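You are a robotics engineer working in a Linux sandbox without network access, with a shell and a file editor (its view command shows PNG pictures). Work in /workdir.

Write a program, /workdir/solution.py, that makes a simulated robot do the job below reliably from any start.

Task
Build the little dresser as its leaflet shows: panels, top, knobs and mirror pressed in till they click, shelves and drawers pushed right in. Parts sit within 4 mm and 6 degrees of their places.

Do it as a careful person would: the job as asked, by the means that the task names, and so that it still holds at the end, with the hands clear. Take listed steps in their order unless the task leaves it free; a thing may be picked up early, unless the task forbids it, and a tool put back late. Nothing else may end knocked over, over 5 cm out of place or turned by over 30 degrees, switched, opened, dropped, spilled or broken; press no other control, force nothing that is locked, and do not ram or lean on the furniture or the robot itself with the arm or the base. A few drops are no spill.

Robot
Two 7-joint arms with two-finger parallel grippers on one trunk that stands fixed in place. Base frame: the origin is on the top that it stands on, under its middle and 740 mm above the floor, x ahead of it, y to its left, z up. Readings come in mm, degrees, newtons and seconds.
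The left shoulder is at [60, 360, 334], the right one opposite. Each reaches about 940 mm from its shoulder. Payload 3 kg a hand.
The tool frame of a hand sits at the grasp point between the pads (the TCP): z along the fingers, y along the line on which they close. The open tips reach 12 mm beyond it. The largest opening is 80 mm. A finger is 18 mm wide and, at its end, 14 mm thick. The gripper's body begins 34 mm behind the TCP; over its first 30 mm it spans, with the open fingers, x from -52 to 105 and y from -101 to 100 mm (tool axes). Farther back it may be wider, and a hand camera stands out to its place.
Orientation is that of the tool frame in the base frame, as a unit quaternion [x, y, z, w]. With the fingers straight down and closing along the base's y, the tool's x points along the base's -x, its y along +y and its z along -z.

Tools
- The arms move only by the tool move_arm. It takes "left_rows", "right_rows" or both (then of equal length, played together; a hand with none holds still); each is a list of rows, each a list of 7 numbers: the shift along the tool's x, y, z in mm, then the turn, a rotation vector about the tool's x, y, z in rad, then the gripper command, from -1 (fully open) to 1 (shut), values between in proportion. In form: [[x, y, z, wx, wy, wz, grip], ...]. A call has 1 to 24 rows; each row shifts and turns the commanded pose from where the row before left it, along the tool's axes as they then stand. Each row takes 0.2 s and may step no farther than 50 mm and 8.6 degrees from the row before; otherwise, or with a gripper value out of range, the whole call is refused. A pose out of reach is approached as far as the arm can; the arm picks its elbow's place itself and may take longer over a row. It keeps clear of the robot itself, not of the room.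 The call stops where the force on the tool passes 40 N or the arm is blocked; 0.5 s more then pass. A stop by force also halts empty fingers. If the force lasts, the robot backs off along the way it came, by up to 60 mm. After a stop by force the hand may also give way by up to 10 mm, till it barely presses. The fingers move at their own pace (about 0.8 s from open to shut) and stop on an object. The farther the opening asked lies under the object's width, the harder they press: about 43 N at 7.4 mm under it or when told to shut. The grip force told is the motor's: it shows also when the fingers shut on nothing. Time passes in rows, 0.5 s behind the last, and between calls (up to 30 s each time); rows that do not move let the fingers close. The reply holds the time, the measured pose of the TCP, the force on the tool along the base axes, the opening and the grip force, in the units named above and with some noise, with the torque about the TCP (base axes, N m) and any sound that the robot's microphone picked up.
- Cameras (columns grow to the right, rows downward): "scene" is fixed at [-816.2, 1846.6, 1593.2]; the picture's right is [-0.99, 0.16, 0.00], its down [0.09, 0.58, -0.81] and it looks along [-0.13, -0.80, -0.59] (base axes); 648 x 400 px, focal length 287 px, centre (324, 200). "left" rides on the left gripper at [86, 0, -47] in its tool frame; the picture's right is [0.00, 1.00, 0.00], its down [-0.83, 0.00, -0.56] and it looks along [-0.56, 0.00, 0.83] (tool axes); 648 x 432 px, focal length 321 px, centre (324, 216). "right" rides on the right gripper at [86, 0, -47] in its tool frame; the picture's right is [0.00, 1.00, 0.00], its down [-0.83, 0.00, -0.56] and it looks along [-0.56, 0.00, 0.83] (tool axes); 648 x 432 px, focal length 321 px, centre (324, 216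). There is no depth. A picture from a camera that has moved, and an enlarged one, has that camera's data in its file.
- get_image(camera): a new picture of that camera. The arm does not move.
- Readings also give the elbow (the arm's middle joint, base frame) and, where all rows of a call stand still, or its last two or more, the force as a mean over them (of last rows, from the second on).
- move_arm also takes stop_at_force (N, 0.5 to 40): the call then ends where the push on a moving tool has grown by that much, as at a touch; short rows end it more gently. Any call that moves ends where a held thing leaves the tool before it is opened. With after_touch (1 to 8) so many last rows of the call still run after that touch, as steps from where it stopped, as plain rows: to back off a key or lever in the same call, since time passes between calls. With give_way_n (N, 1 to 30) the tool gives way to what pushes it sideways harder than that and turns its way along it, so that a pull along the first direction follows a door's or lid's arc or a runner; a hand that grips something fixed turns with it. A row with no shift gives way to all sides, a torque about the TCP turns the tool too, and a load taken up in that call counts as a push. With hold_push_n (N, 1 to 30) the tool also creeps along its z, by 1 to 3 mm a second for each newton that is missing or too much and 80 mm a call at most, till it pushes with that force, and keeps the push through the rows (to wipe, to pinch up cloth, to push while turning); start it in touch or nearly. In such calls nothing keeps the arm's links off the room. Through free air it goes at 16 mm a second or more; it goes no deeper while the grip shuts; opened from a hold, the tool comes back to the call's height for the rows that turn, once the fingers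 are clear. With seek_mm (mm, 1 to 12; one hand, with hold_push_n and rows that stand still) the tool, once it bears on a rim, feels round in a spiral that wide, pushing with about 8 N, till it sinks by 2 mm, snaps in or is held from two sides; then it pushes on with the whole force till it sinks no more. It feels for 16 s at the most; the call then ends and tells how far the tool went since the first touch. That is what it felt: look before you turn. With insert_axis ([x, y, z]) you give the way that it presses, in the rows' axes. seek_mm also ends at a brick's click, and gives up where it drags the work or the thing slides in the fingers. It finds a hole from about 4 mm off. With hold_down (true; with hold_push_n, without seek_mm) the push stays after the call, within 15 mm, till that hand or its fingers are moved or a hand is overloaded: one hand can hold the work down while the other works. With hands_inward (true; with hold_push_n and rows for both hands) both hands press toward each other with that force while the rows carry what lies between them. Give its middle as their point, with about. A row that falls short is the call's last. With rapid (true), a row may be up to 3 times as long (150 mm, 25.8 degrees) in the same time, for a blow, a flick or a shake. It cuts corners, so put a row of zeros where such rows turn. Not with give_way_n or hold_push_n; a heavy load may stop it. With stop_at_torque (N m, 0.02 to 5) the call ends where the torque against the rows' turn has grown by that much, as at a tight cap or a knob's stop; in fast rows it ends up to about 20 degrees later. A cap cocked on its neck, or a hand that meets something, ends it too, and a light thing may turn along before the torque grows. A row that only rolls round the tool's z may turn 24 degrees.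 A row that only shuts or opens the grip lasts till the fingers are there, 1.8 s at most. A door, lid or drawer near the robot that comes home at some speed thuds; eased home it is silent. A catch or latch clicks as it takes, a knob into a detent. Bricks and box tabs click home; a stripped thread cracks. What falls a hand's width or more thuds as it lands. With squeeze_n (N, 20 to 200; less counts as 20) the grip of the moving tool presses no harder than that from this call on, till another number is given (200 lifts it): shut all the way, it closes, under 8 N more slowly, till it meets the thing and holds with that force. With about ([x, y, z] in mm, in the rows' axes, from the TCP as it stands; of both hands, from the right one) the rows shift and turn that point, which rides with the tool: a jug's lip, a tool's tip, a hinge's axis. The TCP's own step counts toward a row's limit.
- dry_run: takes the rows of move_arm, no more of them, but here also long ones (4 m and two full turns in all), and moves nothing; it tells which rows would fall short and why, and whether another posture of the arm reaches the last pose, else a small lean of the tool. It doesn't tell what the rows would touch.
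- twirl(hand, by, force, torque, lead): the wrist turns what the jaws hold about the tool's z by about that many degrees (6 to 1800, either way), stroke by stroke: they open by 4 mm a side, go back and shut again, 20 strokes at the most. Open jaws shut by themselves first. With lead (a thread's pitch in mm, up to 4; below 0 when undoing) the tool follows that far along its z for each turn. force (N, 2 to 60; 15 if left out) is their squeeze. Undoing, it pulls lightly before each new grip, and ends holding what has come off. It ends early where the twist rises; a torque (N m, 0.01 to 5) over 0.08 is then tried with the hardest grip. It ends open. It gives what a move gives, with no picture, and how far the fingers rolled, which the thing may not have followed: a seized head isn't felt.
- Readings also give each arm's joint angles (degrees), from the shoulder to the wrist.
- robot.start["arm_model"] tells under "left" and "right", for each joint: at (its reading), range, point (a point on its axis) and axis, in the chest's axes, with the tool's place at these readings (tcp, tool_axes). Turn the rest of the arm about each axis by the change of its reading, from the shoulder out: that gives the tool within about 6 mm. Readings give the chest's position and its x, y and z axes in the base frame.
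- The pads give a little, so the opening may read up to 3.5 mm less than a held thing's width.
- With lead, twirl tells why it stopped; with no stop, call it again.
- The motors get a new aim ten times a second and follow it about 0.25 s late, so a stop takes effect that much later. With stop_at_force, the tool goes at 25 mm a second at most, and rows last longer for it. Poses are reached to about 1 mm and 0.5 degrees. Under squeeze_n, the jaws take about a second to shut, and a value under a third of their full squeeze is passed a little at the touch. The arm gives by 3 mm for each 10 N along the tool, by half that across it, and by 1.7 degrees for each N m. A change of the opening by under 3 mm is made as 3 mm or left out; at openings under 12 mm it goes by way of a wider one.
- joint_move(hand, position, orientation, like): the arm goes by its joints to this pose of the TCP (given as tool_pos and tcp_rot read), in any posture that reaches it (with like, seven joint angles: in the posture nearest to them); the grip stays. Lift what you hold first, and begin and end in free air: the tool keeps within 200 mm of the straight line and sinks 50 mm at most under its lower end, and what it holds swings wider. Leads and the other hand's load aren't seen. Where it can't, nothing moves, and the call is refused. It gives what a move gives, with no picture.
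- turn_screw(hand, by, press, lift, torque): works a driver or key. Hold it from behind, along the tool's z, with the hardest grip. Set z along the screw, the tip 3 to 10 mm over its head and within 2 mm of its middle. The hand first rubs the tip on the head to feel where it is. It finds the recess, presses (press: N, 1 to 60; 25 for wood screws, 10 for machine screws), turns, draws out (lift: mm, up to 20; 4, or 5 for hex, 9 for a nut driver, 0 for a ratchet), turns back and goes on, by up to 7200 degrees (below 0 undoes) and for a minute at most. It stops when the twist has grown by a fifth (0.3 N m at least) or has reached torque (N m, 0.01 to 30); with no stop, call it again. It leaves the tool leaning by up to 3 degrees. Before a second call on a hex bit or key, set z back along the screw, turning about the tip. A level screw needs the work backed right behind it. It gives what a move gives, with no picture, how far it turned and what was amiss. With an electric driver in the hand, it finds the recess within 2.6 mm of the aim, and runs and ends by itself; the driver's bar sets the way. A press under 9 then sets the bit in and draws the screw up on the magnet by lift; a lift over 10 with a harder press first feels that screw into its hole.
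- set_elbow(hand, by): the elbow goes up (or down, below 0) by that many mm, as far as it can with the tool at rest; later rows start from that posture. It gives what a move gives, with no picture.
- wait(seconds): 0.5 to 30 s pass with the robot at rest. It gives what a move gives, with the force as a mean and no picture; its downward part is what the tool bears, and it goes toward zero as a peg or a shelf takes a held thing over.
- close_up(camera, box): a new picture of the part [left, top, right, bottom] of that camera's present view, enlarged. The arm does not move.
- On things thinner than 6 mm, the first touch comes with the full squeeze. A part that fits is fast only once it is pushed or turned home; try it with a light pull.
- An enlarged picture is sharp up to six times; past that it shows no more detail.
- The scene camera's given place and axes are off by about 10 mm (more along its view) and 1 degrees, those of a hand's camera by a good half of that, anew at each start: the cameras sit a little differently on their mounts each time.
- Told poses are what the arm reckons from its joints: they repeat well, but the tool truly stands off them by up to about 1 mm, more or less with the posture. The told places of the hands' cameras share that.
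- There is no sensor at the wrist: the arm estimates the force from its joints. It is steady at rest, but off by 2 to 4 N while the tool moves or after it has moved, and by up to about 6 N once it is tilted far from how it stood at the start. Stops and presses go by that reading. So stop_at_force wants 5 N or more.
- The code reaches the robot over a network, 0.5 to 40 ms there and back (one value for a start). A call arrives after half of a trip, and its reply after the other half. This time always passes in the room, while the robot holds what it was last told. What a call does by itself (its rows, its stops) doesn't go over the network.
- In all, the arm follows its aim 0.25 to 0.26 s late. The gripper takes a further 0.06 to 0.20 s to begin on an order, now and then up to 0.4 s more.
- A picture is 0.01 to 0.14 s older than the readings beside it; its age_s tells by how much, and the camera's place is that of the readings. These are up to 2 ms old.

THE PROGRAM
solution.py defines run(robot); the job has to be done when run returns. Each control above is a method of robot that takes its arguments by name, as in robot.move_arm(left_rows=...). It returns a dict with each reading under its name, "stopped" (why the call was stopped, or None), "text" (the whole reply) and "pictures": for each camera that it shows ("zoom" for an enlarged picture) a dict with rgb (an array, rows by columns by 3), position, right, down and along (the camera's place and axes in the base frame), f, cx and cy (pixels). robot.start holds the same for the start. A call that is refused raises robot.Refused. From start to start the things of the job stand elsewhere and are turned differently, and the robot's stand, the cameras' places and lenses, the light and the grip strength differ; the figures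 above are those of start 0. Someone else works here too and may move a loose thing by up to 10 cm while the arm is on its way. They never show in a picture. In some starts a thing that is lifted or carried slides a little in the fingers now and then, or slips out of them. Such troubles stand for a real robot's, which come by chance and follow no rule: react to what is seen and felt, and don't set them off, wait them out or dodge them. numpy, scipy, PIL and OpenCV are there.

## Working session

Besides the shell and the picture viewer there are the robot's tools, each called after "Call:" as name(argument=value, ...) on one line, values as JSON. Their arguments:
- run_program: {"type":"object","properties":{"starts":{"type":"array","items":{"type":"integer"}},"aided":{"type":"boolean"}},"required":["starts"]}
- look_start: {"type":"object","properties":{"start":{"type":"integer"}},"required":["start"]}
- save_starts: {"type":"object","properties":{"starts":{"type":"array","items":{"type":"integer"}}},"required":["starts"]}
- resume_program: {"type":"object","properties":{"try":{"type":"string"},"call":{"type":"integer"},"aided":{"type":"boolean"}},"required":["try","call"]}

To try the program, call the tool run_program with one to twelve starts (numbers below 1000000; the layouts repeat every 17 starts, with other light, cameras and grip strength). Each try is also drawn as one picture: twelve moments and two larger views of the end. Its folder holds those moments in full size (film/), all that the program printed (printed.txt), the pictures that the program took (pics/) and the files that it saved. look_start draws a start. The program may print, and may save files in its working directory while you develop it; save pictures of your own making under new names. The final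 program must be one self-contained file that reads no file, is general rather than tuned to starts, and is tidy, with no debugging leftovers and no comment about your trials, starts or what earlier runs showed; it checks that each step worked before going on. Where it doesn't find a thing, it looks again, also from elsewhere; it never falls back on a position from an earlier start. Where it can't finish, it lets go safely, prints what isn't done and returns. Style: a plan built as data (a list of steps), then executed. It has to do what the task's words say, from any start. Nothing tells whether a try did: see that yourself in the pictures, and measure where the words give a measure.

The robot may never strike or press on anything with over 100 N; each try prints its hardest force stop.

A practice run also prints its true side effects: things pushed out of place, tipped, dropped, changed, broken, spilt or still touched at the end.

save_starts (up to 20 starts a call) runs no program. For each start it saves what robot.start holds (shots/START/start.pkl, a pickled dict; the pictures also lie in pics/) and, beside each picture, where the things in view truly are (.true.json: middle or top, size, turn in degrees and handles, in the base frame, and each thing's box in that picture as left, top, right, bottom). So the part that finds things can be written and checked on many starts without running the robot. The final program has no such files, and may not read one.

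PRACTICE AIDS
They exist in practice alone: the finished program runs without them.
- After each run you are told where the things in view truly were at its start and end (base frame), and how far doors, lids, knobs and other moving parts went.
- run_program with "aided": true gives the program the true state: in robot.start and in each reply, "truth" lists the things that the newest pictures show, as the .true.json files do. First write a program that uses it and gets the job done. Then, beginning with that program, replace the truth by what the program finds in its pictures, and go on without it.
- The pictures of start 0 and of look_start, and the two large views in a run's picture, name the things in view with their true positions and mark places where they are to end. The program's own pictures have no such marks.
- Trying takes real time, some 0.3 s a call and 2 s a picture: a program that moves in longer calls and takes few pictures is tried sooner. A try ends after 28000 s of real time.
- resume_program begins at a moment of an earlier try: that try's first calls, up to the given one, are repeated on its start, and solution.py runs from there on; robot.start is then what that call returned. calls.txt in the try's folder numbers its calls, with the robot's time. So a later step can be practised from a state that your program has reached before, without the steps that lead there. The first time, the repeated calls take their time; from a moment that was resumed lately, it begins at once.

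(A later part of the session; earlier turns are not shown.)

View /workdir/pics/m1.png

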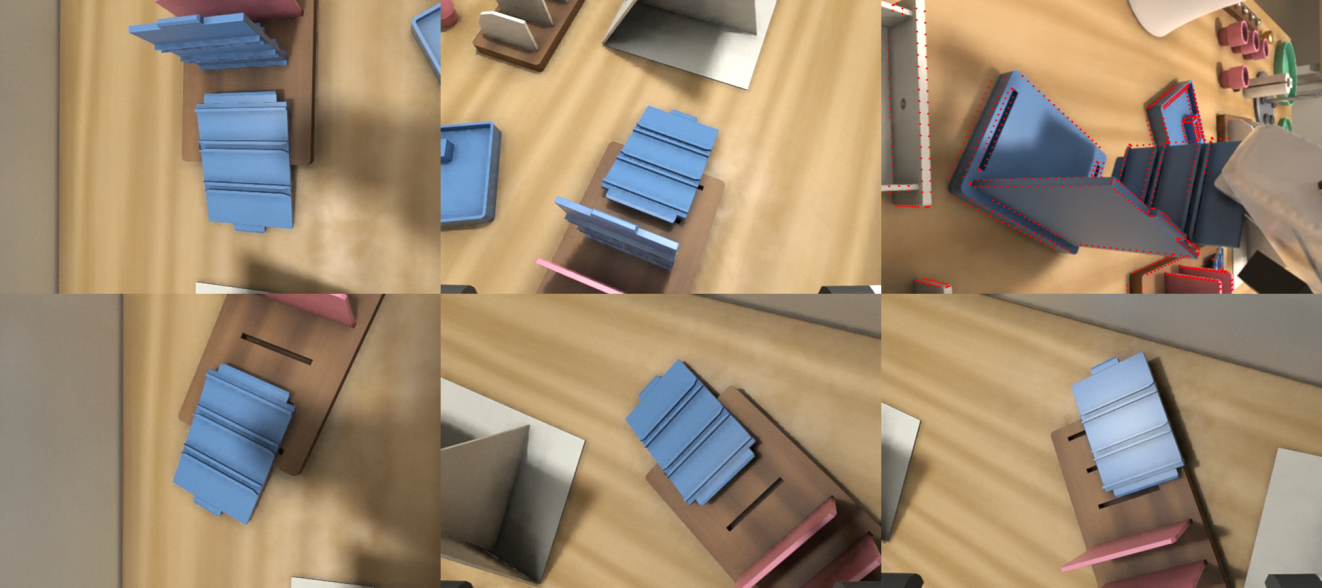

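```bash
cd /workdir && wc -l src/*.py && cat cfg.json && cat mk.sh final.sh && sed -n 1,400p src/job.py
```

```text
   148 src/edge.py
   323 src/hand.py
    92 src/head.py
  1001 src/job.py
   199 src/kin.py
   146 src/kit.py
    12 src/main.py
   171 src/see.py
   309 src/stock.py
  2401 total
{"last":99}
cat src/head.py src/kit.py src/kin.py src/edge.py src/see.py src/hand.py src/stock.py $(ls src/job.py 2>/dev/null) x0.py e1.py > solution.py; python3 -c "import ast;ast.parse(open(\"solution.py\").read())"
# builds the final program from src/, without the log lines
cat src/head.py src/kit.py src/kin.py src/edge.py src/see.py src/hand.py src/stock.py src/job.py src/main.py | grep -v '^ *log(' > solution.py
python3 -c "import ast;ast.parse(open('solution.py').read())"; grep -n 'log(' solution.py | grep -v np.log; wc -l solution.py


# ---------------------------------------------------------------- how the parts are held

# T: the tool in the part's frame. short: how far from home the fingers have to let go of the part; None if it cannot be seated so.
Grip = namedtuple("Grip", "T width opening cost short")
# spare: more grips, for a part that has been dropped. entry: how far it goes into its seat. clear: from how high it is brought in.
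Kind = namedtuple("Kind", "grips spare entry clear turns clicks")
# seat: the pose in the dresser, for a place in it. check: what else has to hold there. tumbles: the part will not stay as it is put.
Spot = namedtuple("Spot", "T seat cost check tumbles", defaults=(None, 0.0, lambda: True, False))
Option = namedtuple("Option", "cost hand grip postures spot")


def pinches(at, closings, leans, width, opening, cost=0.0, short=None, rest=HERE):
    """Grips from the +z of the frame rest, either way round. They close along its y turned by closings, and lean about that line."""
    return [Grip(inv(rest) @ shift(*at) @ turn("z", closing) @ turn("y", lean) @ DOWN @ turn("z", flip), width, opening, cost + abs(lean) / 15, short)
            for closing in closings for lean in leans for flip in (0, 180)]


def boss_grips():
    """The top is seated only with the camera behind it, from where that sees the dresser."""
    return [grip._replace(short=0 if grip.T[1, 0] > 0 else None) for grip in pinches((0, 24, 28), [90], LEANS, 46, 62)]


def top_grips():
    rims = [((x, y, 25), 0) for x in (0, -40, 40) for y in (-52.5, 52.5) if x or y < 0] + [((x, 0, 25), 90) for x in (-66.5, 66.5)]
    return boss_grips() + [grip for at, closing in rims for grip in pinches(at, [closing], [0], 3, 14, 4)]


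def drawer_grips():
    """By the front, to seat a drawer that stands on its back; by a side wall, aslant, to stand it so; by any wall, to move it."""
    grips = [grip for x in (0, -25, 25) for grip in pinches((x, 18.5, -5), [0], [0], 37, 52, abs(x) / 10, 20.5)]
    for x in (-50, 50):
        for z, lean in ((-34, 45), (-44, 45), (-40, 38), (-32, 52)):
            grips += pinches((x, 28, z), [90], [lean], 3, 18, abs(lean - 45) / 15 - lean / 15)
        for y in (0, -18, 25):
            grips += pinches((x, y, 27), [90], (0, -15, 15), 3, 16, 1 + abs(y) / 20, rest=LYING_DRAWER)
    for x, (y, width) in itertools.product((0, -25, 25), ((42.8, 3), (-42, 5))):
        grips += pinches((x, y, 28), [0], (0, -15, 15), width, 17, 1.5 + abs(x) / 20, rest=LYING_DRAWER)
    return grips


def knob_grips():
    """Along its axis or aslant, to seat a knob; from any side, to get a lying one out of a tight place."""
    grips = pinches((0, 0, 14.2), (0, 90, 45, 135), [0], 16, 28, short=0)
    for lean, z in ((45, 13.3), (52, 13), (60, 12.3)):
        grips += pinches((0, 7.9, z), [90], [lean], 16, 26, -2, 3)
    grips += pinches((0, 8.2, -1), [90], [135], 16, 26, -6)
    for closing, lean, aside in itertools.product(range(0, 180, 15), (0, -20, 20), (0, -5, 5)):
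        square = closing % 90 == 0
        at = apply(turn("z", closing), (aside, 0, 14.5 + abs(lean) / 8))
        grips += pinches(at, [closing], [lean], 19, 27 if closing == 90 else 32, 1 + abs(aside) / 4 + (closing != 90) + 2 * (not square), rest=LYING_KNOB)
    return grips


def edge_grips(z, half, width, opening):
    """Across the edges of a plate that lies on either face, with the fingertips just off the table."""
    return [grip for a in (90, -90) for grip in pinches((0, 0, 12.8 - half), [90], [0], width, opening, 2, 2.5, turn("x", a) @ shift(z=-z))]


def face_grips(places, thickness, short):
    """By the faces of a plate that leans somewhere: places are x, z and the leans from there, for one of its halves."""
    return [grip for x, z, leans in places for sign in (-1, 1)
            for grip in pinches((sign * x, 0, z), [0], np.multiply(sign, leans), thickness, thickness + 15, 3, short)]


def spare_panel_grips(half, thick, head):
    places = [(half - 7, 112, (0, 35, 60)), (half - 8, 105, (75, 100)), (half - 8, 62, (60, 90, 120)), (half - 8, 21, (90, 120)), (12, -9, (150, 180))]
    return edge_grips(132.7, thick / 2, head, head + 12) + face_grips(places, 5, 2.5)


def spare_drawer_grips():
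    """By an end of the front, whichever way up the drawer lies; by a side wall, where it stands on its front."""
    ends = [(67.5, 7, 45), (67.5, 18.5, 45), (64.5, 18.5, 0), (67.5, 30, -45), (67.5, 18.5, -45)]
    grips = [Grip(shift(sign * x, y, -2.5) @ turn("z", -sign * (90 + lean)) @ turn("x", -90) @ DOWN @ turn("z", flip), 5, 16, 6, 30)
             for x, y, lean in ends for sign in (-1, 1) for flip in (0, 180)]
    return grips + [grip for x in (-50, 50) for grip in pinches((x, 28, -55), [90], [135], 3, 18)]


PLATES = ("back", "side", "shelf", "mirror")
LEANS = (0, -15, 15, -30, 30, -42, 42)
PANEL_GRIPS = pinches((0, 0, 104), [0], [0], 5, 18, short=0) + pinches((0, 0, 116), [0], LEANS, 5, 18, 0.7, 0)
SHELF_GRIPS = [grip for x, z in ((0, 76), (0, 82), (-30, 82), (30, 82)) for grip in pinches((x, 0, z), [0], LEANS, 4, 16, abs(x) / 15 + z / 8 - 9.5, 0)]
MIRROR_GRIPS = [grip for x, z in ((0, 62), (0, 72), (-16, 67), (16, 67))
                for grip in pinches((x, 0, z), [0], LEANS + (-55, 55), 6, 18, abs(x) / 4 + z / 14 - 4.4, 0)]
SPARE_SHELF_GRIPS = face_grips([(46, 78, (30, 50, 70)), (50, 60, (50, 75))], 4, 45) + face_grips([(46, 70, (90,)), (46, 44, (60, 90))], 4, None)
SPARE_MIRROR_GRIPS = edge_grips(70, 3, 74, 80) + face_grips([(22, 52, (60, 85, 110)), (18, 32, (110, 140)), (0, 2, (170,))], 6, 2.5)
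BLOCK_GRIPS = [grip for y in (0, -25, 25, -50, 50) for grip in pinches((0, y, 17), [90], LEANS[:3], 40, 50, abs(y) / 25)]
TIP_GRIPS = [Grip(shift(0, 23, 169) @ turn("x", lean) @ DOWN @ turn("z", -90), 46, 58, 0, None) for lean in (48, 40)]
KINDS = {"back": Kind(PANEL_GRIPS, spare_panel_grips(61.5, 5, 40), 9, 70, (0, 180), True),
         "side": Kind(PANEL_GRIPS, spare_panel_grips(44, 12, 32), 9, 150, (0, 180), True),
         "top": Kind(top_grips(), [], 8, 95, (0,), True),
         "shelf": Kind(SHELF_GRIPS, SPARE_SHELF_GRIPS, 88, 150, (0, 180), False),
         "drawer": Kind(drawer_grips(), spare_drawer_grips(), 84, 150, (0,), False),
         "knob": Kind(knob_grips(), [], 8, 70, range(0, 360, 30), True),
         "mirror": Kind(MIRROR_GRIPS, SPARE_MIRROR_GRIPS, 12, 80, (0, 180), True),
         "knob block": Kind(BLOCK_GRIPS, [], 0, 0, (), False)}


def tipped(angle):
    """The dresser tipped about the lower edge of its back. Where it leans too far to wedge, that edge slides forward to save room."""
    return shift(y=np.interp(angle, (60, 90), (54, -54))) @ turn("x", -angle) @ shift(y=-54)


def leaning(T):
    """By how many degrees the dresser is tipped back."""
    return np.degrees(np.arctan2(-T[2, 1], T[2, 2] + abs(T[2, 0])))


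def tipping(start, end):
    """The dresser's poses while it is tipped from one angle to another, as a function of the first."""
    return lambda T: [shift(z=1.5 * (a != end)) @ T @ inv(tipped(start)) @ tipped(a) for a in np.linspace(start, end, 10)[1:]]


def lifting(height):
    return lambda T: [shift(z=height) @ T]


FLAT_SHELF, UPRIGHT_SHELF = shift(y=44, z=2) @ turn("x", 90), shift(y=42)
BACKSTOPS = [turn("z", a) @ shift(x, -half - 44) for a, half, places in ((90, 66, (0, -35, 35, -70, 70)), (0, 118, (0,))) for x in places]
PRY_GRIPS = [Grip(inv(FLAT_SHELF) @ shift(y=-49, z=2.1) @ turn("x", 5) @ shift(y=24, z=12) @ DOWN @ turn("z", flip), 0, 48, 0, None) for flip in (0, 180)]


def prying(T):
    """How a fingertip moves that raises a flat shelf by one edge, as shifts of its pose T. It keeps pressing the other edge on a backstop that yields."""
    degrees = np.linspace(0, 89.3, 20)
    a, foot, radius = np.radians(degrees), np.interp(degrees, (0, 60), (94.5, 98)), np.interp(degrees, (50, 70), (88, 86.5))
    shifts = zip(foot - radius * np.cos(a) - 2 * np.sin(a), radius * np.sin(a) + 2 * np.cos(a) - 2)
    return [T @ inv(FLAT_SHELF) @ shift(0, y, z) @ FLAT_SHELF for y, z in shifts]


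def footing(part):
    """The place on the table under the middle of a part."""
    return level(part.T @ shift(*part.shape.middle))


def handy(T, spot):
    """Whether a hand may come to a spot pointing so: down to the table, or at least level to a seat."""
    return T[2, 2] < (-0.2 if spot.seat is None else 0.05)


class Planner(Scout):
    """Chooses hands, grips and places."""

    def __init__(self, robot):
        super().__init__(robot)
        self.grips, self.failures, self.homes, self.visited, self.latest, self.origin = {}, [], {}, [], None, None

    @property
    def tilting(self):
        """Whether a hand has the dresser in a grip for tipping it."""
        return self.dresser.parent in self.hands and any(self.grips[self.dresser.parent].T is grip.T for grip in TIP_GRIPS)

    @contextmanager
    def supposing(self, part, T, parent=None):
        was = part.local, part.parent
        part.put(T, parent)
        try:
            yield
        finally:
            part.local, part.parent = was

    def load(self, part, grip):
        return [(shape, inv(grip.T) @ T) for shape, T in self.room.riders(part)]

    def lift(self, part):
        return lifting(70 if part.root is part and not (part.astray and part.name in PLATES) else 155)

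    def pick_way(self, part, grip, motion):
        """Tool poses: for the last look, at the grip, and on with the part."""
        return [part.T @ grip.T @ shift(z=-90)] + [T @ grip.T for T in [part.T] + motion(part.T)]

    def lead(self, part, spot, height):
        """The part's pose at a height over its spot. A side keeps off the back panel till it is nearly down."""
        T = spot.T if spot.seat is None else self.dresser.T @ spot.seat
        return shift(*(-6 * (part.name == "side" and height > 12) * self.dresser.T[:3, 1])) @ shift(z=height) @ T

    def place_way(self, part, grip, spot):
        """Tool poses: over the spot, where the fingers let go, and away."""
        heights = (70, 0) if spot.seat is None else (KINDS[part.name].clear, grip.short)
        way = [self.lead(part, spot, height) @ grip.T for height in heights]
        return way + [way[-1] @ shift(z=-70)]

    def pickup(self, hand, part, grip, motion, lets_go=False):
        """The option of taking a part with this hand and grip, if there is one."""
        way = self.pick_way(part, grip, motion)
        way += [way[-1] @ shift(z=-105)] * lets_go
        if min(T[2, 3] + 20 for T in way) < 0 or way[0][2, 2] > -0.2:
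            return None
        spare = hand.fits(way[:2], grip.opening, [part.root])
        spare = spare > 0 and min(spare, hand.fits(way[1:], grip.opening, [part.root], skip=[part]))
        postures = spare > 0 and hand.postures(way, self.load(part, grip), [part] * lets_go)
        return Option(grip.cost + postures[0][0] + 1 / (spare + 1), hand, grip, postures, None) if postures else None

    def placing(self, pick, part, spot):
        """The option pick, continued to a spot, if that can be done."""
        way, load = self.place_way(part, pick.grip, spot), self.load(part, pick.grip)
        if not handy(way[0], spot):
            return None
        near = [] if spot.seat is None else [self.dresser]
        spare = pick.hand.fits(way[:2], pick.grip.opening, near, load, [part])
        spare = spare > 0 and min(spare, pick.hand.fits(way[1:], pick.grip.opening, near, skip=[part]))
        postures = spare > 0 and pick.hand.postures(way, load, [part])
        return pick._replace(cost=pick.cost + postures[0][0] + spot.cost + 1 / (spare + 1), spot=spot) if postures else None

    def grips_of(self, part):
        """The grips on a part, the cheapest first. The dresser is taken by its top or, without that, by its back."""
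        if part is not self.dresser:
            return self.ranked(KINDS[part.name].grips + KINDS[part.name].spare * part.astray, part)
        fitted = {thing.name: thing.local for thing in self.room.things if thing.parent is part and thing.fitted}
        name, grips = ("top", boss_grips()) if "top" in fitted else ("back", PANEL_GRIPS)
        return self.ranked([grip._replace(T=fitted[name] @ grip.T, short=None) for grip in grips if name in fitted], part)

    def ranked(self, grips, part):
        """The grips by their cost, which is raised where one like it has just failed on this part."""
        misses = lambda grip: sum(thing is part and np.abs(untwist(inv(T) @ grip.T)).max() < 14 for thing, T in self.failures)
        return sorted((grip._replace(cost=grip.cost + 4 * misses(grip)) for grip in grips), key=lambda grip: grip.cost)

    def picks(self, part, grips):
        """The ways of taking a part, or the one in which it is held."""
        if part.parent in self.hands:
            return [Option(0, part.parent, self.grips[part.parent]._replace(T=inv(part.local)), None, None)]
        return filter(None, (self.pickup(hand, part, grip, self.lift(part)) for grip in grips for hand in self.hands))

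    def transfer(self, part, spots, enough=99):
        """The best option of getting a part to one of the spots in one grip; the search ends with enough spots that will do."""
        found, picks = [], None
        for spot in spots:
            if picks is None:
                ending = spot.T if spot.seat is None else self.dresser.T @ spot.seat
                grips = [grip for grip in self.grips_of(part) if handy(ending @ grip.T, spot) and (spot.seat is None or grip.short is not None)]
                picks = self.picks(part, grips)
            picks, these = itertools.tee(picks)
            options, tried = [], 0
            for tried, pick in enumerate(itertools.islice(these, 12), 1):
                if pick.grip.cost + spot.cost + 3.5 > min((option.cost for option in found + options), default=np.inf):
                    break
                if spot.seat is None or pick.grip.short is not None:
                    options += filter(None, [self.placing(pick, part, spot)])
            if options and spot.check():
                found.append(min(options, key=lambda option: option.cost))
            if len(found) >= enough or not tried:
                break
        return min(found, key=lambda option: option.cost, default=None)

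    def seats(self, name, seat):
        """The spots in which a part may fill a seat. A knob's is wherever its drawer has settled."""
        holes = [drawer.local @ shift(y=18.5) for drawer in self.all("drawer") if drawer.fitted and name == "knob"]
        seat = next((hole for hole in holes if apart(hole, seat) < 8), seat)
        return [Spot(None, seat @ turn("z", a)) for a in KINDS[name].turns]

    def free_spots(self, part, rest, outline, rating, check):
        """Spots where a part may be set down as rest has it, with bare table under the points outline; the best rated first."""
        x, y, yaw = np.mgrid[40:620:20, -560:960:20, 0:360:15].reshape(3, -1)
        ground, spare = self.room.ground([part, *self.hands]), np.full(len(x), 45.0)
        c, s = np.cos(np.radians(yaw)), np.sin(np.radians(yaw))
        for u, v in outline:
            spare = np.minimum(spare, ground(np.c_[x + c * u - s * v, y + s * u + c * v, 0 * c]))
            x, y, yaw, c, s, spare = (values[spare > 7] for values in (x, y, yaw, c, s, spare))
        places = np.tile(HERE, (len(x), 1, 1))
        places[:, :2] = np.transpose([[c, -s, 0 * c, x], [s, c, 0 * c, y]], (2, 0, 1))
        costs = rating(places @ rest) + 25 / spare if len(x) else spare
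        for _ in range(60):
            if not np.isfinite(costs).any():
                return
            k = costs.argmin()
            yield Spot(places[k] @ rest, None, costs[k], lambda T=places[k] @ rest: self.holds_with(part, T, check))
            costs[(np.hypot(x - x[k], y - y[k]) < 45) & (np.abs((yaw - yaw[k] + 180) % 360 - 180) < 25)] += 3
            costs[k] = np.inf

    def holds_with(self, part, T, check):
        with self.supposing(part, T):
            return bool(check())

    def remoteness(self, places, best):
        """How awkward places are for the arms: far from the best distance to either base, or close to one."""
        distances = np.array([np.linalg.norm(places - hand.arm.points[0, :2], axis=1) for hand in self.hands])
        return (((distances - best) / 130) ** 2).min(0) + (300 - distances.min(0)).clip(0) / 30

    def stages(self, part, rest, check, tumbles=False):
        """Spots where a part can be set down to be gripped anew; with room to fall over if it tumbles."""
        def rating(places):
            places = places[:, :2, 3]
            return self.remoteness(places, 520) + np.linalg.norm(places - part.T[:2, 3], axis=1) / 300 \
                + np.linalg.norm(places - self.dresser.T[:2, 3], axis=1) / 400
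        outline = apply(rest, self.room.whole(part).skin(25))[:, :2]
        if tumbles:
            outline = outline.mean(0) + (part.shape.half.max() + 15) * np.mgrid[-1:1:7j, -1:1:7j].reshape(2, -1).T
        return self.free_spots(part, rest, np.unique(outline.round(-1), axis=0), rating, check)

    def push_option(self, part):
        """The best way to set the closed fingertips on a part."""
        head = (0, 18.5 * (part.name == "drawer"), 12 if part.name == "top" else self.room.whole(part).boxes[:, 1, 2].max())
        grips = pinches(np.add(head, (0, 0, 14)), (0, 90), [0], 0, 0)
        if KINDS[part.name].clicks and self.room.need:
            grips += pinches(np.add(head, (0, 0, 16.7)), [0], (-25, 25, -40, 40), 0, 0)
        options = list(filter(None, (self.pickup(hand, part, grip, lambda T: []) for hand in self.hands for grip in grips)))
        if not options:
            raise Cramped(f"no hand gets at the {part.name}")
        return min(options, key=lambda option: option.cost)

    def tip_option(self, start, end):
        options = [self.pickup(hand, self.dresser, grip, tipping(start, end), True) for hand in self.hands for grip in self.ranked(TIP_GRIPS, self.dresser)]
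        return min(filter(None, options), key=lambda option: option.cost, default=None)

    def sites(self):
        """Spots where the dresser can be laid on its back, with all its seats in reach."""
        def rating(places):
            way = [tipped(a) @ TIP_GRIPS[0].T for a in range(0, 91, 15)]
            way = [way[0] @ shift(z=-90), *way, way[-1] @ shift(z=-90)]
            middles = (places @ tipped(90) @ shift(z=80))[:, :2, 3]
            return self.remoteness(middles, 480) + np.min([hand.screen(places, way, 58, [self.dresser]) for hand in self.hands], 0)
        outline = list(itertools.product(np.linspace(-68, 68, 6), np.linspace(-56, 120, 9)))
        return self.free_spots(self.dresser, HERE, outline, rating, self.workable)

    def workable(self):
        """Whether the dresser can be laid down where it stands, and be filled there."""
        arc = [self.dresser.T @ tipped(a) for a in (0, 30, 60, 70, 80, 90)]
        if self.room.gap(placed(arc, skin_balls(self.room.riders(self.dresser), 20)), self.room.bodies([self.dresser]), lift=50).min() < 6:
            return False
        if arc[0][2, 2] < 0.99 or not self.tip_option(0, 90):
            return False
        with self.supposing(self.dresser, arc[-1]):
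            near = [part for part in self.loose("shelf") + self.loose("drawer") if apart(part.T, arc[-1] @ shift(z=80)) < 300]
            return all(any(self.picks(part, self.grips_of(part))) for part in near) \
                and all(self.reachable(step.part, step.seat) for step in FILLING if self.loose(step.part))

    def loose(self, name):
        return [part for part in self.all(name) if not part.fitted]

    def reachable(self, name, seat):
        """Whether some hand can put a part of this kind into a seat, even one that it had to take lying down."""
        part = self.loose(name)[0]
        if name == "shelf":
            return self.transfer(part, self.seats(name, seat), 1)
        picks = [Option(0, hand, grip, None, None) for grip in KINDS[name].grips if grip.short for hand in self.hands]
        return any(self.placing(pick, part, spot) for pick in picks for spot in self.seats(name, seat))

    def next_move(self, part, seat):
        """The option that seats a part or, failing that, brings it a step nearer to that."""
        seating = lambda enough=1: self.transfer(part, self.seats(part.name, seat), enough)
        raising = lambda enough=1: self.transfer(part, self.stages(part, STANDING_DRAWER, seating), enough)
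        aslant = lambda: any(self.picks(part, [grip for grip in self.grips_of(part) if 0.5 < -grip.T[2, 2] < 0.9]))
        if part.name == "drawer":
            return seating(99) or raising(2) or self.transfer(part, self.stages(part, LYING_DRAWER, aslant), 2)
        rest = {"top": HERE, "knob": LYING_KNOB}.get(part.name)
        return seating(99) or rest is not None and self.transfer(part, self.stages(part, rest, seating), 1)

    def unloading(self, part):
        """The option of leaving a part on the table anyhow, to be taken anew from where it then lies. A plate is made to fall flat."""
        for pick in itertools.islice(self.picks(part, self.grips_of(part)), 6):
            for tilt in (35, 20) if part.name in PLATES else (0, 20):
                rest = turn("x", tilt) @ DOWN @ inv(pick.grip.T)
                corners = apply(rest, part.shape.boxes.reshape(-1, 3))
                for spot in itertools.islice(self.stages(part, shift(*-corners.mean(0)[:2], -corners[:, 2].min()) @ rest, lambda: True, True), 15):
                    option = self.placing(pick, part, spot._replace(tumbles=True))
                    if option:
                        return option

    def detours(self, part, goal):
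        """Places by way of which the footing of a part gets to goal, with the part clear of all else; the most direct first."""
        start, rng, bodies = footing(part), np.random.default_rng(0), self.room.bodies([part])
        outline = skin_balls([(shape, inv(start) @ part.T @ T) for shape, T in self.room.riders(part)], 15)
        for spread in range(160):
            via = shift(*rng.normal(0, spread, 2)) @ start @ turn("z", rng.normal(0, spread))
            spare = self.room.gap(placed(trace([start, via, goal], 8, 6), outline), bodies, lift=50)
            if spare.min() >= min(3, spare[0] - 1):
                yield via

    def skimming(self, option, part):
        """The option and the motion for carrying a thing to its spot just off the table, where that will do."""
        if option.spot.seat is None and not part.parent and min(part.T[2, 2], option.spot.T[2, 2]) > 0.999 and part.T[2, 3] < 2:
            start, goal = footing(part), level(option.spot.T @ inv(part.T) @ footing(part))
            for via in itertools.islice(self.detours(part, goal), 12):
                motion = lambda T: [shift(z=12) @ place @ inv(start) @ T for place in trace([start, via, goal], 30, 8)]
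                pick = self.pickup(option.hand, part, option.grip, motion, True)
                if pick:
                    return pick, motion
        return None, None

    def sliding(self, part, goal):
        """An option and its motion for sliding a flat shelf along till its footing is at goal."""
        start, face = footing(part), turn("x", 90 * np.sign(part.T[2, 1])) @ shift(z=-44)
        grips = [grip for y in (0, -22, 22) for grip in pinches((0, y, 15), [90], [0], 0, 76, rest=face)]
        grips += [grip for x in (0, -25, 25) for grip in pinches((x, 0, 15), [0], [0], 0, 52, rest=face)]
        for via in itertools.islice(self.detours(part, goal), 4):
            motion = lambda T: [place @ inv(start) @ T for place in (via, goal)]
            option = next(filter(None, (self.pickup(hand, part, grip, motion, True) for grip in grips for hand in self.hands)), None)
            if option:
                return option, motion
        return None, None

    def touches(self, part, points, headings, lean, back=None):
        """Grips with the closed fingertips all but on a part: they aim at the points, and come along their own axis or from the direction back."""
        for point, heading, roll in itertools.product(points, headings, (0, 180, 90, 270)):
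            tool = shift(*point) @ turn("z", heading) @ turn("y", lean) @ shift(z=12) @ DOWN @ turn("z", roll)
            tools = [shift(*k * (-tool[:3, 2] if back is None else back)) @ tool for k in range(0, 110, 2)]
            gaps = self.room.gap(placed(tools, finger_balls(0)), [(part.shape, part.T)], False)
            if gaps.min() < 0 and gaps[-1] > 3:
                yield Grip(inv(part.T) @ tools[np.flatnonzero(gaps <= 3)[-1] + 1], 0, 0, 0, None)
```

```bash
cd /workdir && sed -n 400,720p src/job.py
```

```text
                yield Grip(inv(part.T) @ tools[np.flatnonzero(gaps <= 3)[-1] + 1], 0, 0, 0, None)

    def drags(self, part):
        """Where there is room to press the closed fingertips on the face of a lying plate, the most central first."""
        if part.name not in PLATES or abs(part.T[2, 1]) < 0.8:
            return []
        offsets = sorted(itertools.product((0, -0.6, 0.6), [0], (0, -0.6, 0.6)), key=np.linalg.norm)
        points = apply(part.T, part.shape.middle + part.shape.half * offsets)
        grips = itertools.chain(self.touches(part, points, (0, 30, 60), 0), self.touches(part, points, range(0, 360, 30), 25))
        return list(itertools.islice((grip for grip in grips if self.hands[0].fits(self.pick_way(part, grip, lambda T: []), 0, [part]) > 0), 100))

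    def escapes(self, part):
        """Straight shifts of a part, the best first: to where it can be taken, or else to where it has room and has not been."""
        ground, bodies, skin = self.room.ground([part, *self.hands]), self.room.bodies([part]), skin_balls([(part.shape, part.T)], 15)
        here, lying, ways = footing(part), bedded(part.shape, part.T, 35, 60), []
        for heading, far in itertools.product(range(0, 360, 20), (50, 90, 140, 200, 270)):
            way = far * (here @ turn("z", heading))[:3, 0]
            spare = self.room.gap(placed([shift(*k * way) for k in np.linspace(0, 1, far // 8)], skin), bodies, lift=50)
            if spare.min() > min(spare[0], 0) - 8 and spare[-1] > min(spare[0], 3) and all(apart(shift(*way) @ here, T) > 45 for T in self.visited):
                takeable = self.holds_with(part, shift(*way) @ lying, lambda: spare[-1] > 3 and any(self.picks(part, self.grips_of(part))))
                cost = self.remoteness((here[:3, 3] + way)[None, :2], 480)[0] - ground(skin[:, :3] + way).mean() / 4 + far / 100 - 20 * takeable
                ways.append((cost, way))
        return [way for _, way in sorted(ways, key=lambda pair: pair[0])]

    def shoving(self, part):
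        """For getting a part out of a tight place: an option, its motion, and whether the fingertips drag the part or push it."""
        middle, drags = apply(part.T, part.shape.middle), self.drags(part)
        for way in self.escapes(part):
            motion, heading = lambda T: [shift(*way) @ T], np.degrees(np.arctan2(way[1], way[0]))
            pushes = [grip for rise, lean in itertools.product((-1, 15, -12), (0, -20))
                      for grip in self.touches(part, [(*middle[:2], max(middle[2] + rise, 1 - lean / 5))], [heading], lean, -unit(way))]
            for (k, grip), hand in itertools.product(enumerate(drags + pushes), self.hands):
                option = self.pickup(hand, part, grip, motion, True)
                if option:
                    return option, motion, k < len(drags)
        return None, None, False

    def pry_option(self, part):
        options = [self.pickup(hand, part, grip, prying, True) for hand in self.hands for grip in self.ranked(PRY_GRIPS, part)]
        return min(filter(None, options), key=lambda option: option.cost, default=None)

    def backstops(self, part):
        """The footings along the panel block at which a shelf can be stood up, first the near ones where that has not been tried."""
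        block, ground = self.all("panel block")[0], self.room.ground([part, *self.hands])
        effort = lambda place: apart(place, footing(part)) + 100 * sum(apart(place, T) < 25 for T in self.visited)
        for place in sorted((block.T @ turn("z", a) @ T for a in (0, 180) for T in BACKSTOPS), key=effort):
            if ground(apply(place @ shift(y=-8) @ FLAT_SHELF, SHELF.skin(15))).min() > 3 \
                    and self.holds_with(part, place @ FLAT_SHELF, lambda: self.pry_option(part)) \
                    and self.holds_with(part, place @ UPRIGHT_SHELF, lambda: any(self.picks(part, SHELF_GRIPS))):
                yield place

    def is_seated(self, part, seat):
        """Whether a part sticks in a seat, home or not."""
        offs = [untwist(inv(self.dresser.T @ spot.seat) @ part.T) for spot in self.seats(part.name, seat)]
        return any((np.abs(off) < (3, 3, KINDS[part.name].entry - 3, 7, 7, 16)).all() for off in offs)

    def clearings(self, part, seat):
        """(option, thing) for moving a thing that keeps the hands from a part or from its seat."""
        if part.parent in self.hands or not self.room.need:
            return
        block, takeable = self.all("knob block")[0], lambda: any(self.picks(part, self.grips_of(part)))
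        if apart(part.T, block.T) < 150 and not takeable():
            places = [self.homes.get(block, block.T) @ shift(x, y) for x, y in ((-36, 0), (36, 0), (-25, -25), (25, 25), (-25, 25), (25, -25))]
            bare = lambda: self.room.gap(placed([block.T], skin_balls([(KNOB_BLOCK, HERE)], 8)), self.room.bodies([block]), lift=50)[0] > 2
            spots = [Spot(T, None, 0, lambda T=T: self.holds_with(block, T, lambda: bare() and takeable())) for T in places]
            yield self.transfer(block, spots, 1), block
        if self.dresser.T[2, 2] > 0.9:
            seating = lambda: self.transfer(part, self.seats(part.name, seat), 1)
            yield self.transfer(self.dresser, itertools.islice(self.stages(self.dresser, HERE, seating), 20), 1), self.dresser


# ---------------------------------------------------------------- building

class Builder(Planner):
    """Carries the steps out."""

    # -- taking and setting down

    def grasp(self, option, part, motion):
        """Looks at a part once more and grips it, in a posture from which it can be moved as motion says."""
        hand, grip = option.hand, option.grip
        hand.enter(self.pick_way(part, grip, motion), option.postures)
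        hand.open(grip.opening)
        view = hand.look(self.room.corners(part), 20)
        self.measure(part.root, [view])
        if part.root is not part and not self.adjust(part, view, (0.7, 0.4, 0.3, 0.4, 0.3, 0.3)):
            raise Missing(part)
        T = part.T
        self.failures.append((part, grip.T))
        hand.glide(T @ grip.T @ shift(z=-28), step=15, stop_at_force=15)
        hand.settle(T @ grip.T @ shift(z=-28))
        if not hand.move(hand.aim @ shift(z=28), step=5, stop_at_force=10):
            if apart(hand.T, T @ grip.T) > 2.5:
                raise Trouble(f"something keeps the fingers from the {part.name}")
            hand.move(hand.aim @ shift(z=-0.5))
        hand.open(0)
        log("grip", part.name, hand.name, hand.width, untwist(inv(T @ grip.T) @ hand.T))
        if not abs(hand.width - grip.width) < 5.5 or hand.width < 1.2:
            self.let_go(hand, grip.opening)
            raise Trouble(f"the {part.name} is not between the fingers")
        off = untwist(inv(T @ grip.T) @ hand.T) * (1, 0, 1, 0, 1, 0)
        part.local, part.parent, self.grips[hand] = inv(grip.T @ twist(off)), hand, grip
        self.origin = T[:2, 3]
        self.failures.clear()

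    def check_hold(self, hand):
        part = hand.held
        if hand.width < max(1.2, self.grips[hand].width - 8):
            log("LOST", part.name, hand.width, self.sounds[-2:])
            part.put(part.T)
            raise Missing(part, self.origin, (self.origin + part.T[:2, 3]) / 2)

    def regard(self, hand, view=None):
        """Corrects how the part lies in the fingers. Tells whether that is much as before.

        Edge-on, a panel shows little of that and other plates nothing; nor does the dresser as it is tipped. A knob that cannot be made out is no longer fit to be seated so."""
        self.check_hold(hand)
        part, before, grip = hand.held, hand.held.local, self.grips[hand]
        edge_on = part.name in PLATES and grip.width < 10
        if edge_on and part.name in ("shelf", "mirror") or part.name == "knob" and grip.short is None or self.tilting:
            return True
        shape, others = self.room.whole(part), self.around(part) * (not part.shape.round)

        def fits(view, tries):
            return [Fit(shape, hand.T @ turn("y", a) @ before, [view], (slide, 0.3, slide * (slide > 2 or not shape.round), 0.4, swing, 0.4),
                        others, inv(before) @ turn("y", -61)) for a, slide, swing in tries]
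        kept, slid = fits(view or hand.look(self.room.corners(part), 20), [(0, 0.4, 0.3) if edge_on else (0, 1.5, 1.5), (0, 6, 4)])
        fit = slid if slid.weight > kept.weight + (0.08 if edge_on or shape.round else 0.02) else kept
        if fit.score < 0.58 and not shape.round:
            fit = max([fit, *fits(hand.look(), [(a, 7, 4) for a in range(-80, 81, 10)])], key=lambda other: other.weight + 0.08 * (other is fit))
        log("in hand", part.name, fit.score, untwist(inv(hand.T) @ fit.T @ inv(before)))
        if shape.round and fit.score < 0.52:
            self.grips[hand] = grip._replace(short=None)
            return False
        if fit.score > 0.45:
            part.put(fit.T, hand)
        return np.abs(untwist(part.local @ inv(before))).max() < 6

    def verify_hold(self, hand, view=None):
        if not self.regard(hand, view):
            raise Trouble(f"the {hand.held.name} has slid in the fingers")

    def let_go(self, hand, opening):
        hand.aim = hand.T
        hand.open(opening)
        hand.glide(hand.aim @ shift(z=-25), step=10)
        hand.glide(hand.aim @ shift(z=-45))

    def set_down(self, hand, part, spot, height=30):
        hand.glide(shift(z=height) @ spot.T @ inv(part.local), stop_at_force=12)
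        self.verify_hold(hand)
        hand.settle(shift(z=12) @ spot.T @ inv(part.local), part.local)
        hand.move(shift(z=-12.5) @ hand.aim, step=3, stop_at_force=10)
        self.check_hold(hand)
        log("set down", untwist(inv(spot.T) @ part.T))
        if part.T[2, 3] - spot.T[2, 3] > (12 if spot.tumbles or part.name == "knob" else 3):
            raise Trouble(f"the {part.name} does not come down on the table")
        part.put(shift(*(part.T - spot.T)[:2, 3]) @ spot.T)
        self.let_go(hand, 45 if spot.tumbles else self.grips[hand].opening)
        if spot.tumbles:
            raise Missing(part)
        view = hand.look(self.room.corners(part), 20)
        if part.name == "knob":
            fit = self.knob_at(self.room.corners(part).mean(0), view, self.around(part))
            log("knob now", fit.score, untwist(inv(part.T) @ fit.T))
            if fit.score < 0.55:
                raise Missing(part)
            part.put(fit.T)
        self.measure(part, [view])

    # -- parts that the jaws cannot take as they lie

    def drag(self, hand, way):
        """Presses the fingertips on what lies under the first pose of way, and takes that along through the others."""
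        hand.glide(way[0] @ shift(z=-12), stop_at_force=12)
        hand.move(way[0] @ shift(z=12), step=2, stop_at_force=8)
        touch = inv(way[0]) @ hand.T
        hand.move(*[T @ touch for T in way[1:]], step=10, angle=6, hold_push_n=10)
        log("dragged", untwist(touch), untwist(inv(way[-1]) @ hand.T), hand.read("ft_force"))
        hand.aim = hand.T

    def shove(self, part):
        """Moves a part aside with the fingertips, to be looked for anew. Returns only if there is no way to do that."""
        option, motion, dragging = self.shoving(part)
        if not option:
            return False
        hand, way = option.hand, self.pick_way(part, option.grip, motion)
        log("shove", part.name, dragging, untwist(way[1]), (way[2] - way[1])[:3, 3])
        hand.open(0)
        hand.enter(way, option.postures)
        if dragging:
            self.drag(hand, way[1:])
        elif hand.move(way[1] @ shift(z=-30)) and hand.move(way[1], step=5, stop_at_force=10):
            hand.move(way[2], step=5, stop_at_force=10)
        self.visited.append(footing(part))
        part.put(motion(part.T)[-1])
        hand.move(hand.aim @ shift(z=-105))
        raise Missing(part)

    def slide(self, part, goal):
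        """Drags a flat shelf along till its footing is at goal. Tells whether there was a way."""
        option, motion = self.sliding(part, goal)
        if not option:
            return False
        hand = option.hand
        hand.enter(self.pick_way(part, option.grip, motion), option.postures)
        hand.open(option.grip.opening)
        self.measure(part, [hand.look(self.room.corners(part), 20)])
        self.drag(hand, self.pick_way(part, option.grip, motion)[1:])
        hand.glide(hand.aim @ shift(z=-105))
        part.put(motion(part.T)[-1])
        self.measure(part, [hand.look(self.room.corners(part), 25)])
        return True

    def pry(self, part, place):
        """Pushes a flat shelf to a place along the panel block, and raises it there by its other edge. Tells whether a hand could."""
        block, option = self.all("panel block")[0], self.pry_option(part)
        if not option:
            return False
        hand, place = option.hand, inv(block.T) @ place

        def measure_both():
            view = hand.look(np.vstack([self.room.corners(part), self.room.corners(block)]))
            self.measure(block, [view])
            self.measure(part, [view])
        hand.enter(self.pick_way(part, option.grip, prying), option.postures)
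        hand.open(option.grip.opening)
        measure_both()
        place, start = block.T @ place, bedded(SHELF, part.T) @ option.grip.T
        log("lies", untwist(inv(place) @ footing(part)))
        self.failures.append((part, option.grip.T))
        self.visited.append(place)
        hand.glide(shift(z=15) @ start, step=15, stop_at_force=15)
        hand.settle(shift(z=15) @ start)
        hand.move(shift(z=-15) @ hand.aim, step=3, stop_at_force=8)
        hand.settle(start)
        hand.move(*[hand.aim @ inv(start) @ T @ option.grip.T for T in prying(place @ FLAT_SHELF)], step=4, stop_at_force=20)
        hand.glide(shift(z=6) @ hand.aim, step=1)
        hand.glide(hand.aim @ shift(z=-100))
        part.put(place @ UPRIGHT_SHELF)
        measure_both()
        return True

    def stand_up(self, part):
        """A flat shelf is too wide for the jaws: slides it to the panel block, or pries it up there. Tells whether anything was done."""
        if part.name != "shelf" or abs(part.T[2, 1]) < 0.998 or part.T[2, 3] > 5:
            return False
        for place in self.backstops(part):
            alike = [part.T @ shift(z=44) @ turn(axis, 180) @ shift(z=-44) for axis in "xyz"]
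            part.put(bedded(SHELF, max([part.T, *alike], key=lambda T: np.trace(inv(place @ FLAT_SHELF) @ T)), 5, 5))
            off = untwist(inv(place) @ part.T @ inv(FLAT_SHELF))
            if self.pry(part, place @ shift(x=off[0])) if (np.abs(off[[0, 1, 5]]) < (18, 20, 10)).all() else self.slide(part, place @ shift(y=-8)):
                return True
        return False

    # -- fitting

    def press(self, hand, most, deepest, relax=True):
        """Down in small steps till it clicks, bears with most newtons, or the TCP is at deepest."""
        heard = len(self.sounds)
        while hand.read("ft_force")[2] - min(self.tare, 2) < most and hand.T[2, 3] > deepest and hand.T[2, 3] - hand.aim[2, 3] < 16:
            if not hand.move(shift(z=-1.5) @ hand.aim) or self.clicked(heard):
                break
            log("  press", hand.T[2, 3] - deepest, hand.read("ft_force")[2] - self.tare)
        if relax:
            hand.move(hand.T)

    def right_itself(self, hand):
        """Eases the grip for a moment, so that a part that is cocked in its seat can settle."""
        hand.open(self.grips[hand].opening)
        hand.open(0)

    def clicked(self, since):
        return any("snap" in sound for sound in self.sounds[since:])

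    def look_from_aside(self, hand, part, spot):
        """Has the other hand see how a held part stands to its seat. Tells whether it could."""
        seat, other = self.lead(part, spot, 0), hand.other
        points = np.vstack([self.room.corners(part), self.room.corners(self.dresser)])
        facing = np.degrees(np.arctan2(seat[1, 1], seat[0, 1]))
        bearings = sorted(facing + np.array([25, -25, 155, 205, 55, -55, 125, 235]), key=lambda a: turn("z", a)[:3, 0] @ hand.T[:3, 2])
        with hand.keeping_still():
            if other.held or not other.watch((part.T + seat)[:3, 3] / 2 + (0, 0, 20), bearings, (35, 55), hand.q):
                return False
            view = other.look(points)
            other.park()
        self.measure(self.dresser, [view])
        pivot, before = inv(part.local), part.T
        fits = [Fit(part.shape, part.T, [view], (slide, 1, slide, 0.4, swing, 0.4), self.around(part), pivot) for slide, swing in ((1.5, 1), (5, 5), (5, 15))]
        fit = max(fits, key=lambda fit: fit.proof)
        log("aside", fit.score, untwist(inv(before) @ fit.T))
        if fit.score > 0.5:
            part.put(fit.T, hand)
        if np.abs(untwist(inv(before) @ part.T)[3:]).max() > 8:
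            raise Trouble(f"the {part.name} has swung in the fingers")
        return fit.score > 0.5

    def line_up(self, hand, part, spot, views, aside):
        """Brings a part right over its seat by sight: with the views so far and one more, or by the other hand's camera. Tells whether it got there."""
        kind, tool = KINDS[part.name], lambda height: self.lead(part, spot, height) @ inv(part.local)
        hand.glide(tool(kind.entry + 22))
        if not (aside and self.look_from_aside(hand, part, spot)):
            near = hand.look(np.vstack([self.room.corners(part), apply(self.lead(part, spot, 0), part.shape.boxes.reshape(-1, 3))]), 25)
            self.verify_hold(hand, near)
            if self.shows(hand, self.dresser):
                self.measure(self.dresser, views + [near], 1.5)
        if not hand.move(tool(kind.entry + 14), tool(max(kind.entry + 3.1, 12.1 * (part.name == "side"))), step=4, stop_at_force=10):
            return False
        hand.glide(tool(kind.entry + 2.5), step=3)
        hand.settle(tool(kind.entry + 2.5), part.local @ shift(z=-min(kind.entry, 12) * (part.name != "shelf") - 77 * (part.name == "drawer")))
        return True

    def feel_in(self, hand, part, spot, seek):
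        """Lowers a part into its seat, and presses it home or as far as the fingers can go. Tells whether it went."""
        kind, short, heard = KINDS[part.name], self.grips[hand].short, len(self.sounds)
        height = lambda: (part.T - self.lead(part, spot, 0))[2, 3]
        descend = lambda to, step, force: hand.move(shift(z=to - height()) @ hand.aim, step=step, stop_at_force=force)
        self.tare = hand.read("ft_force")[2]
        descend(max(kind.entry - 6, short), 2, 8)
        log("entered", height(), hand.read("ft_force"))
        if height() > kind.entry - 3 and seek and not self.clicked(heard):
```

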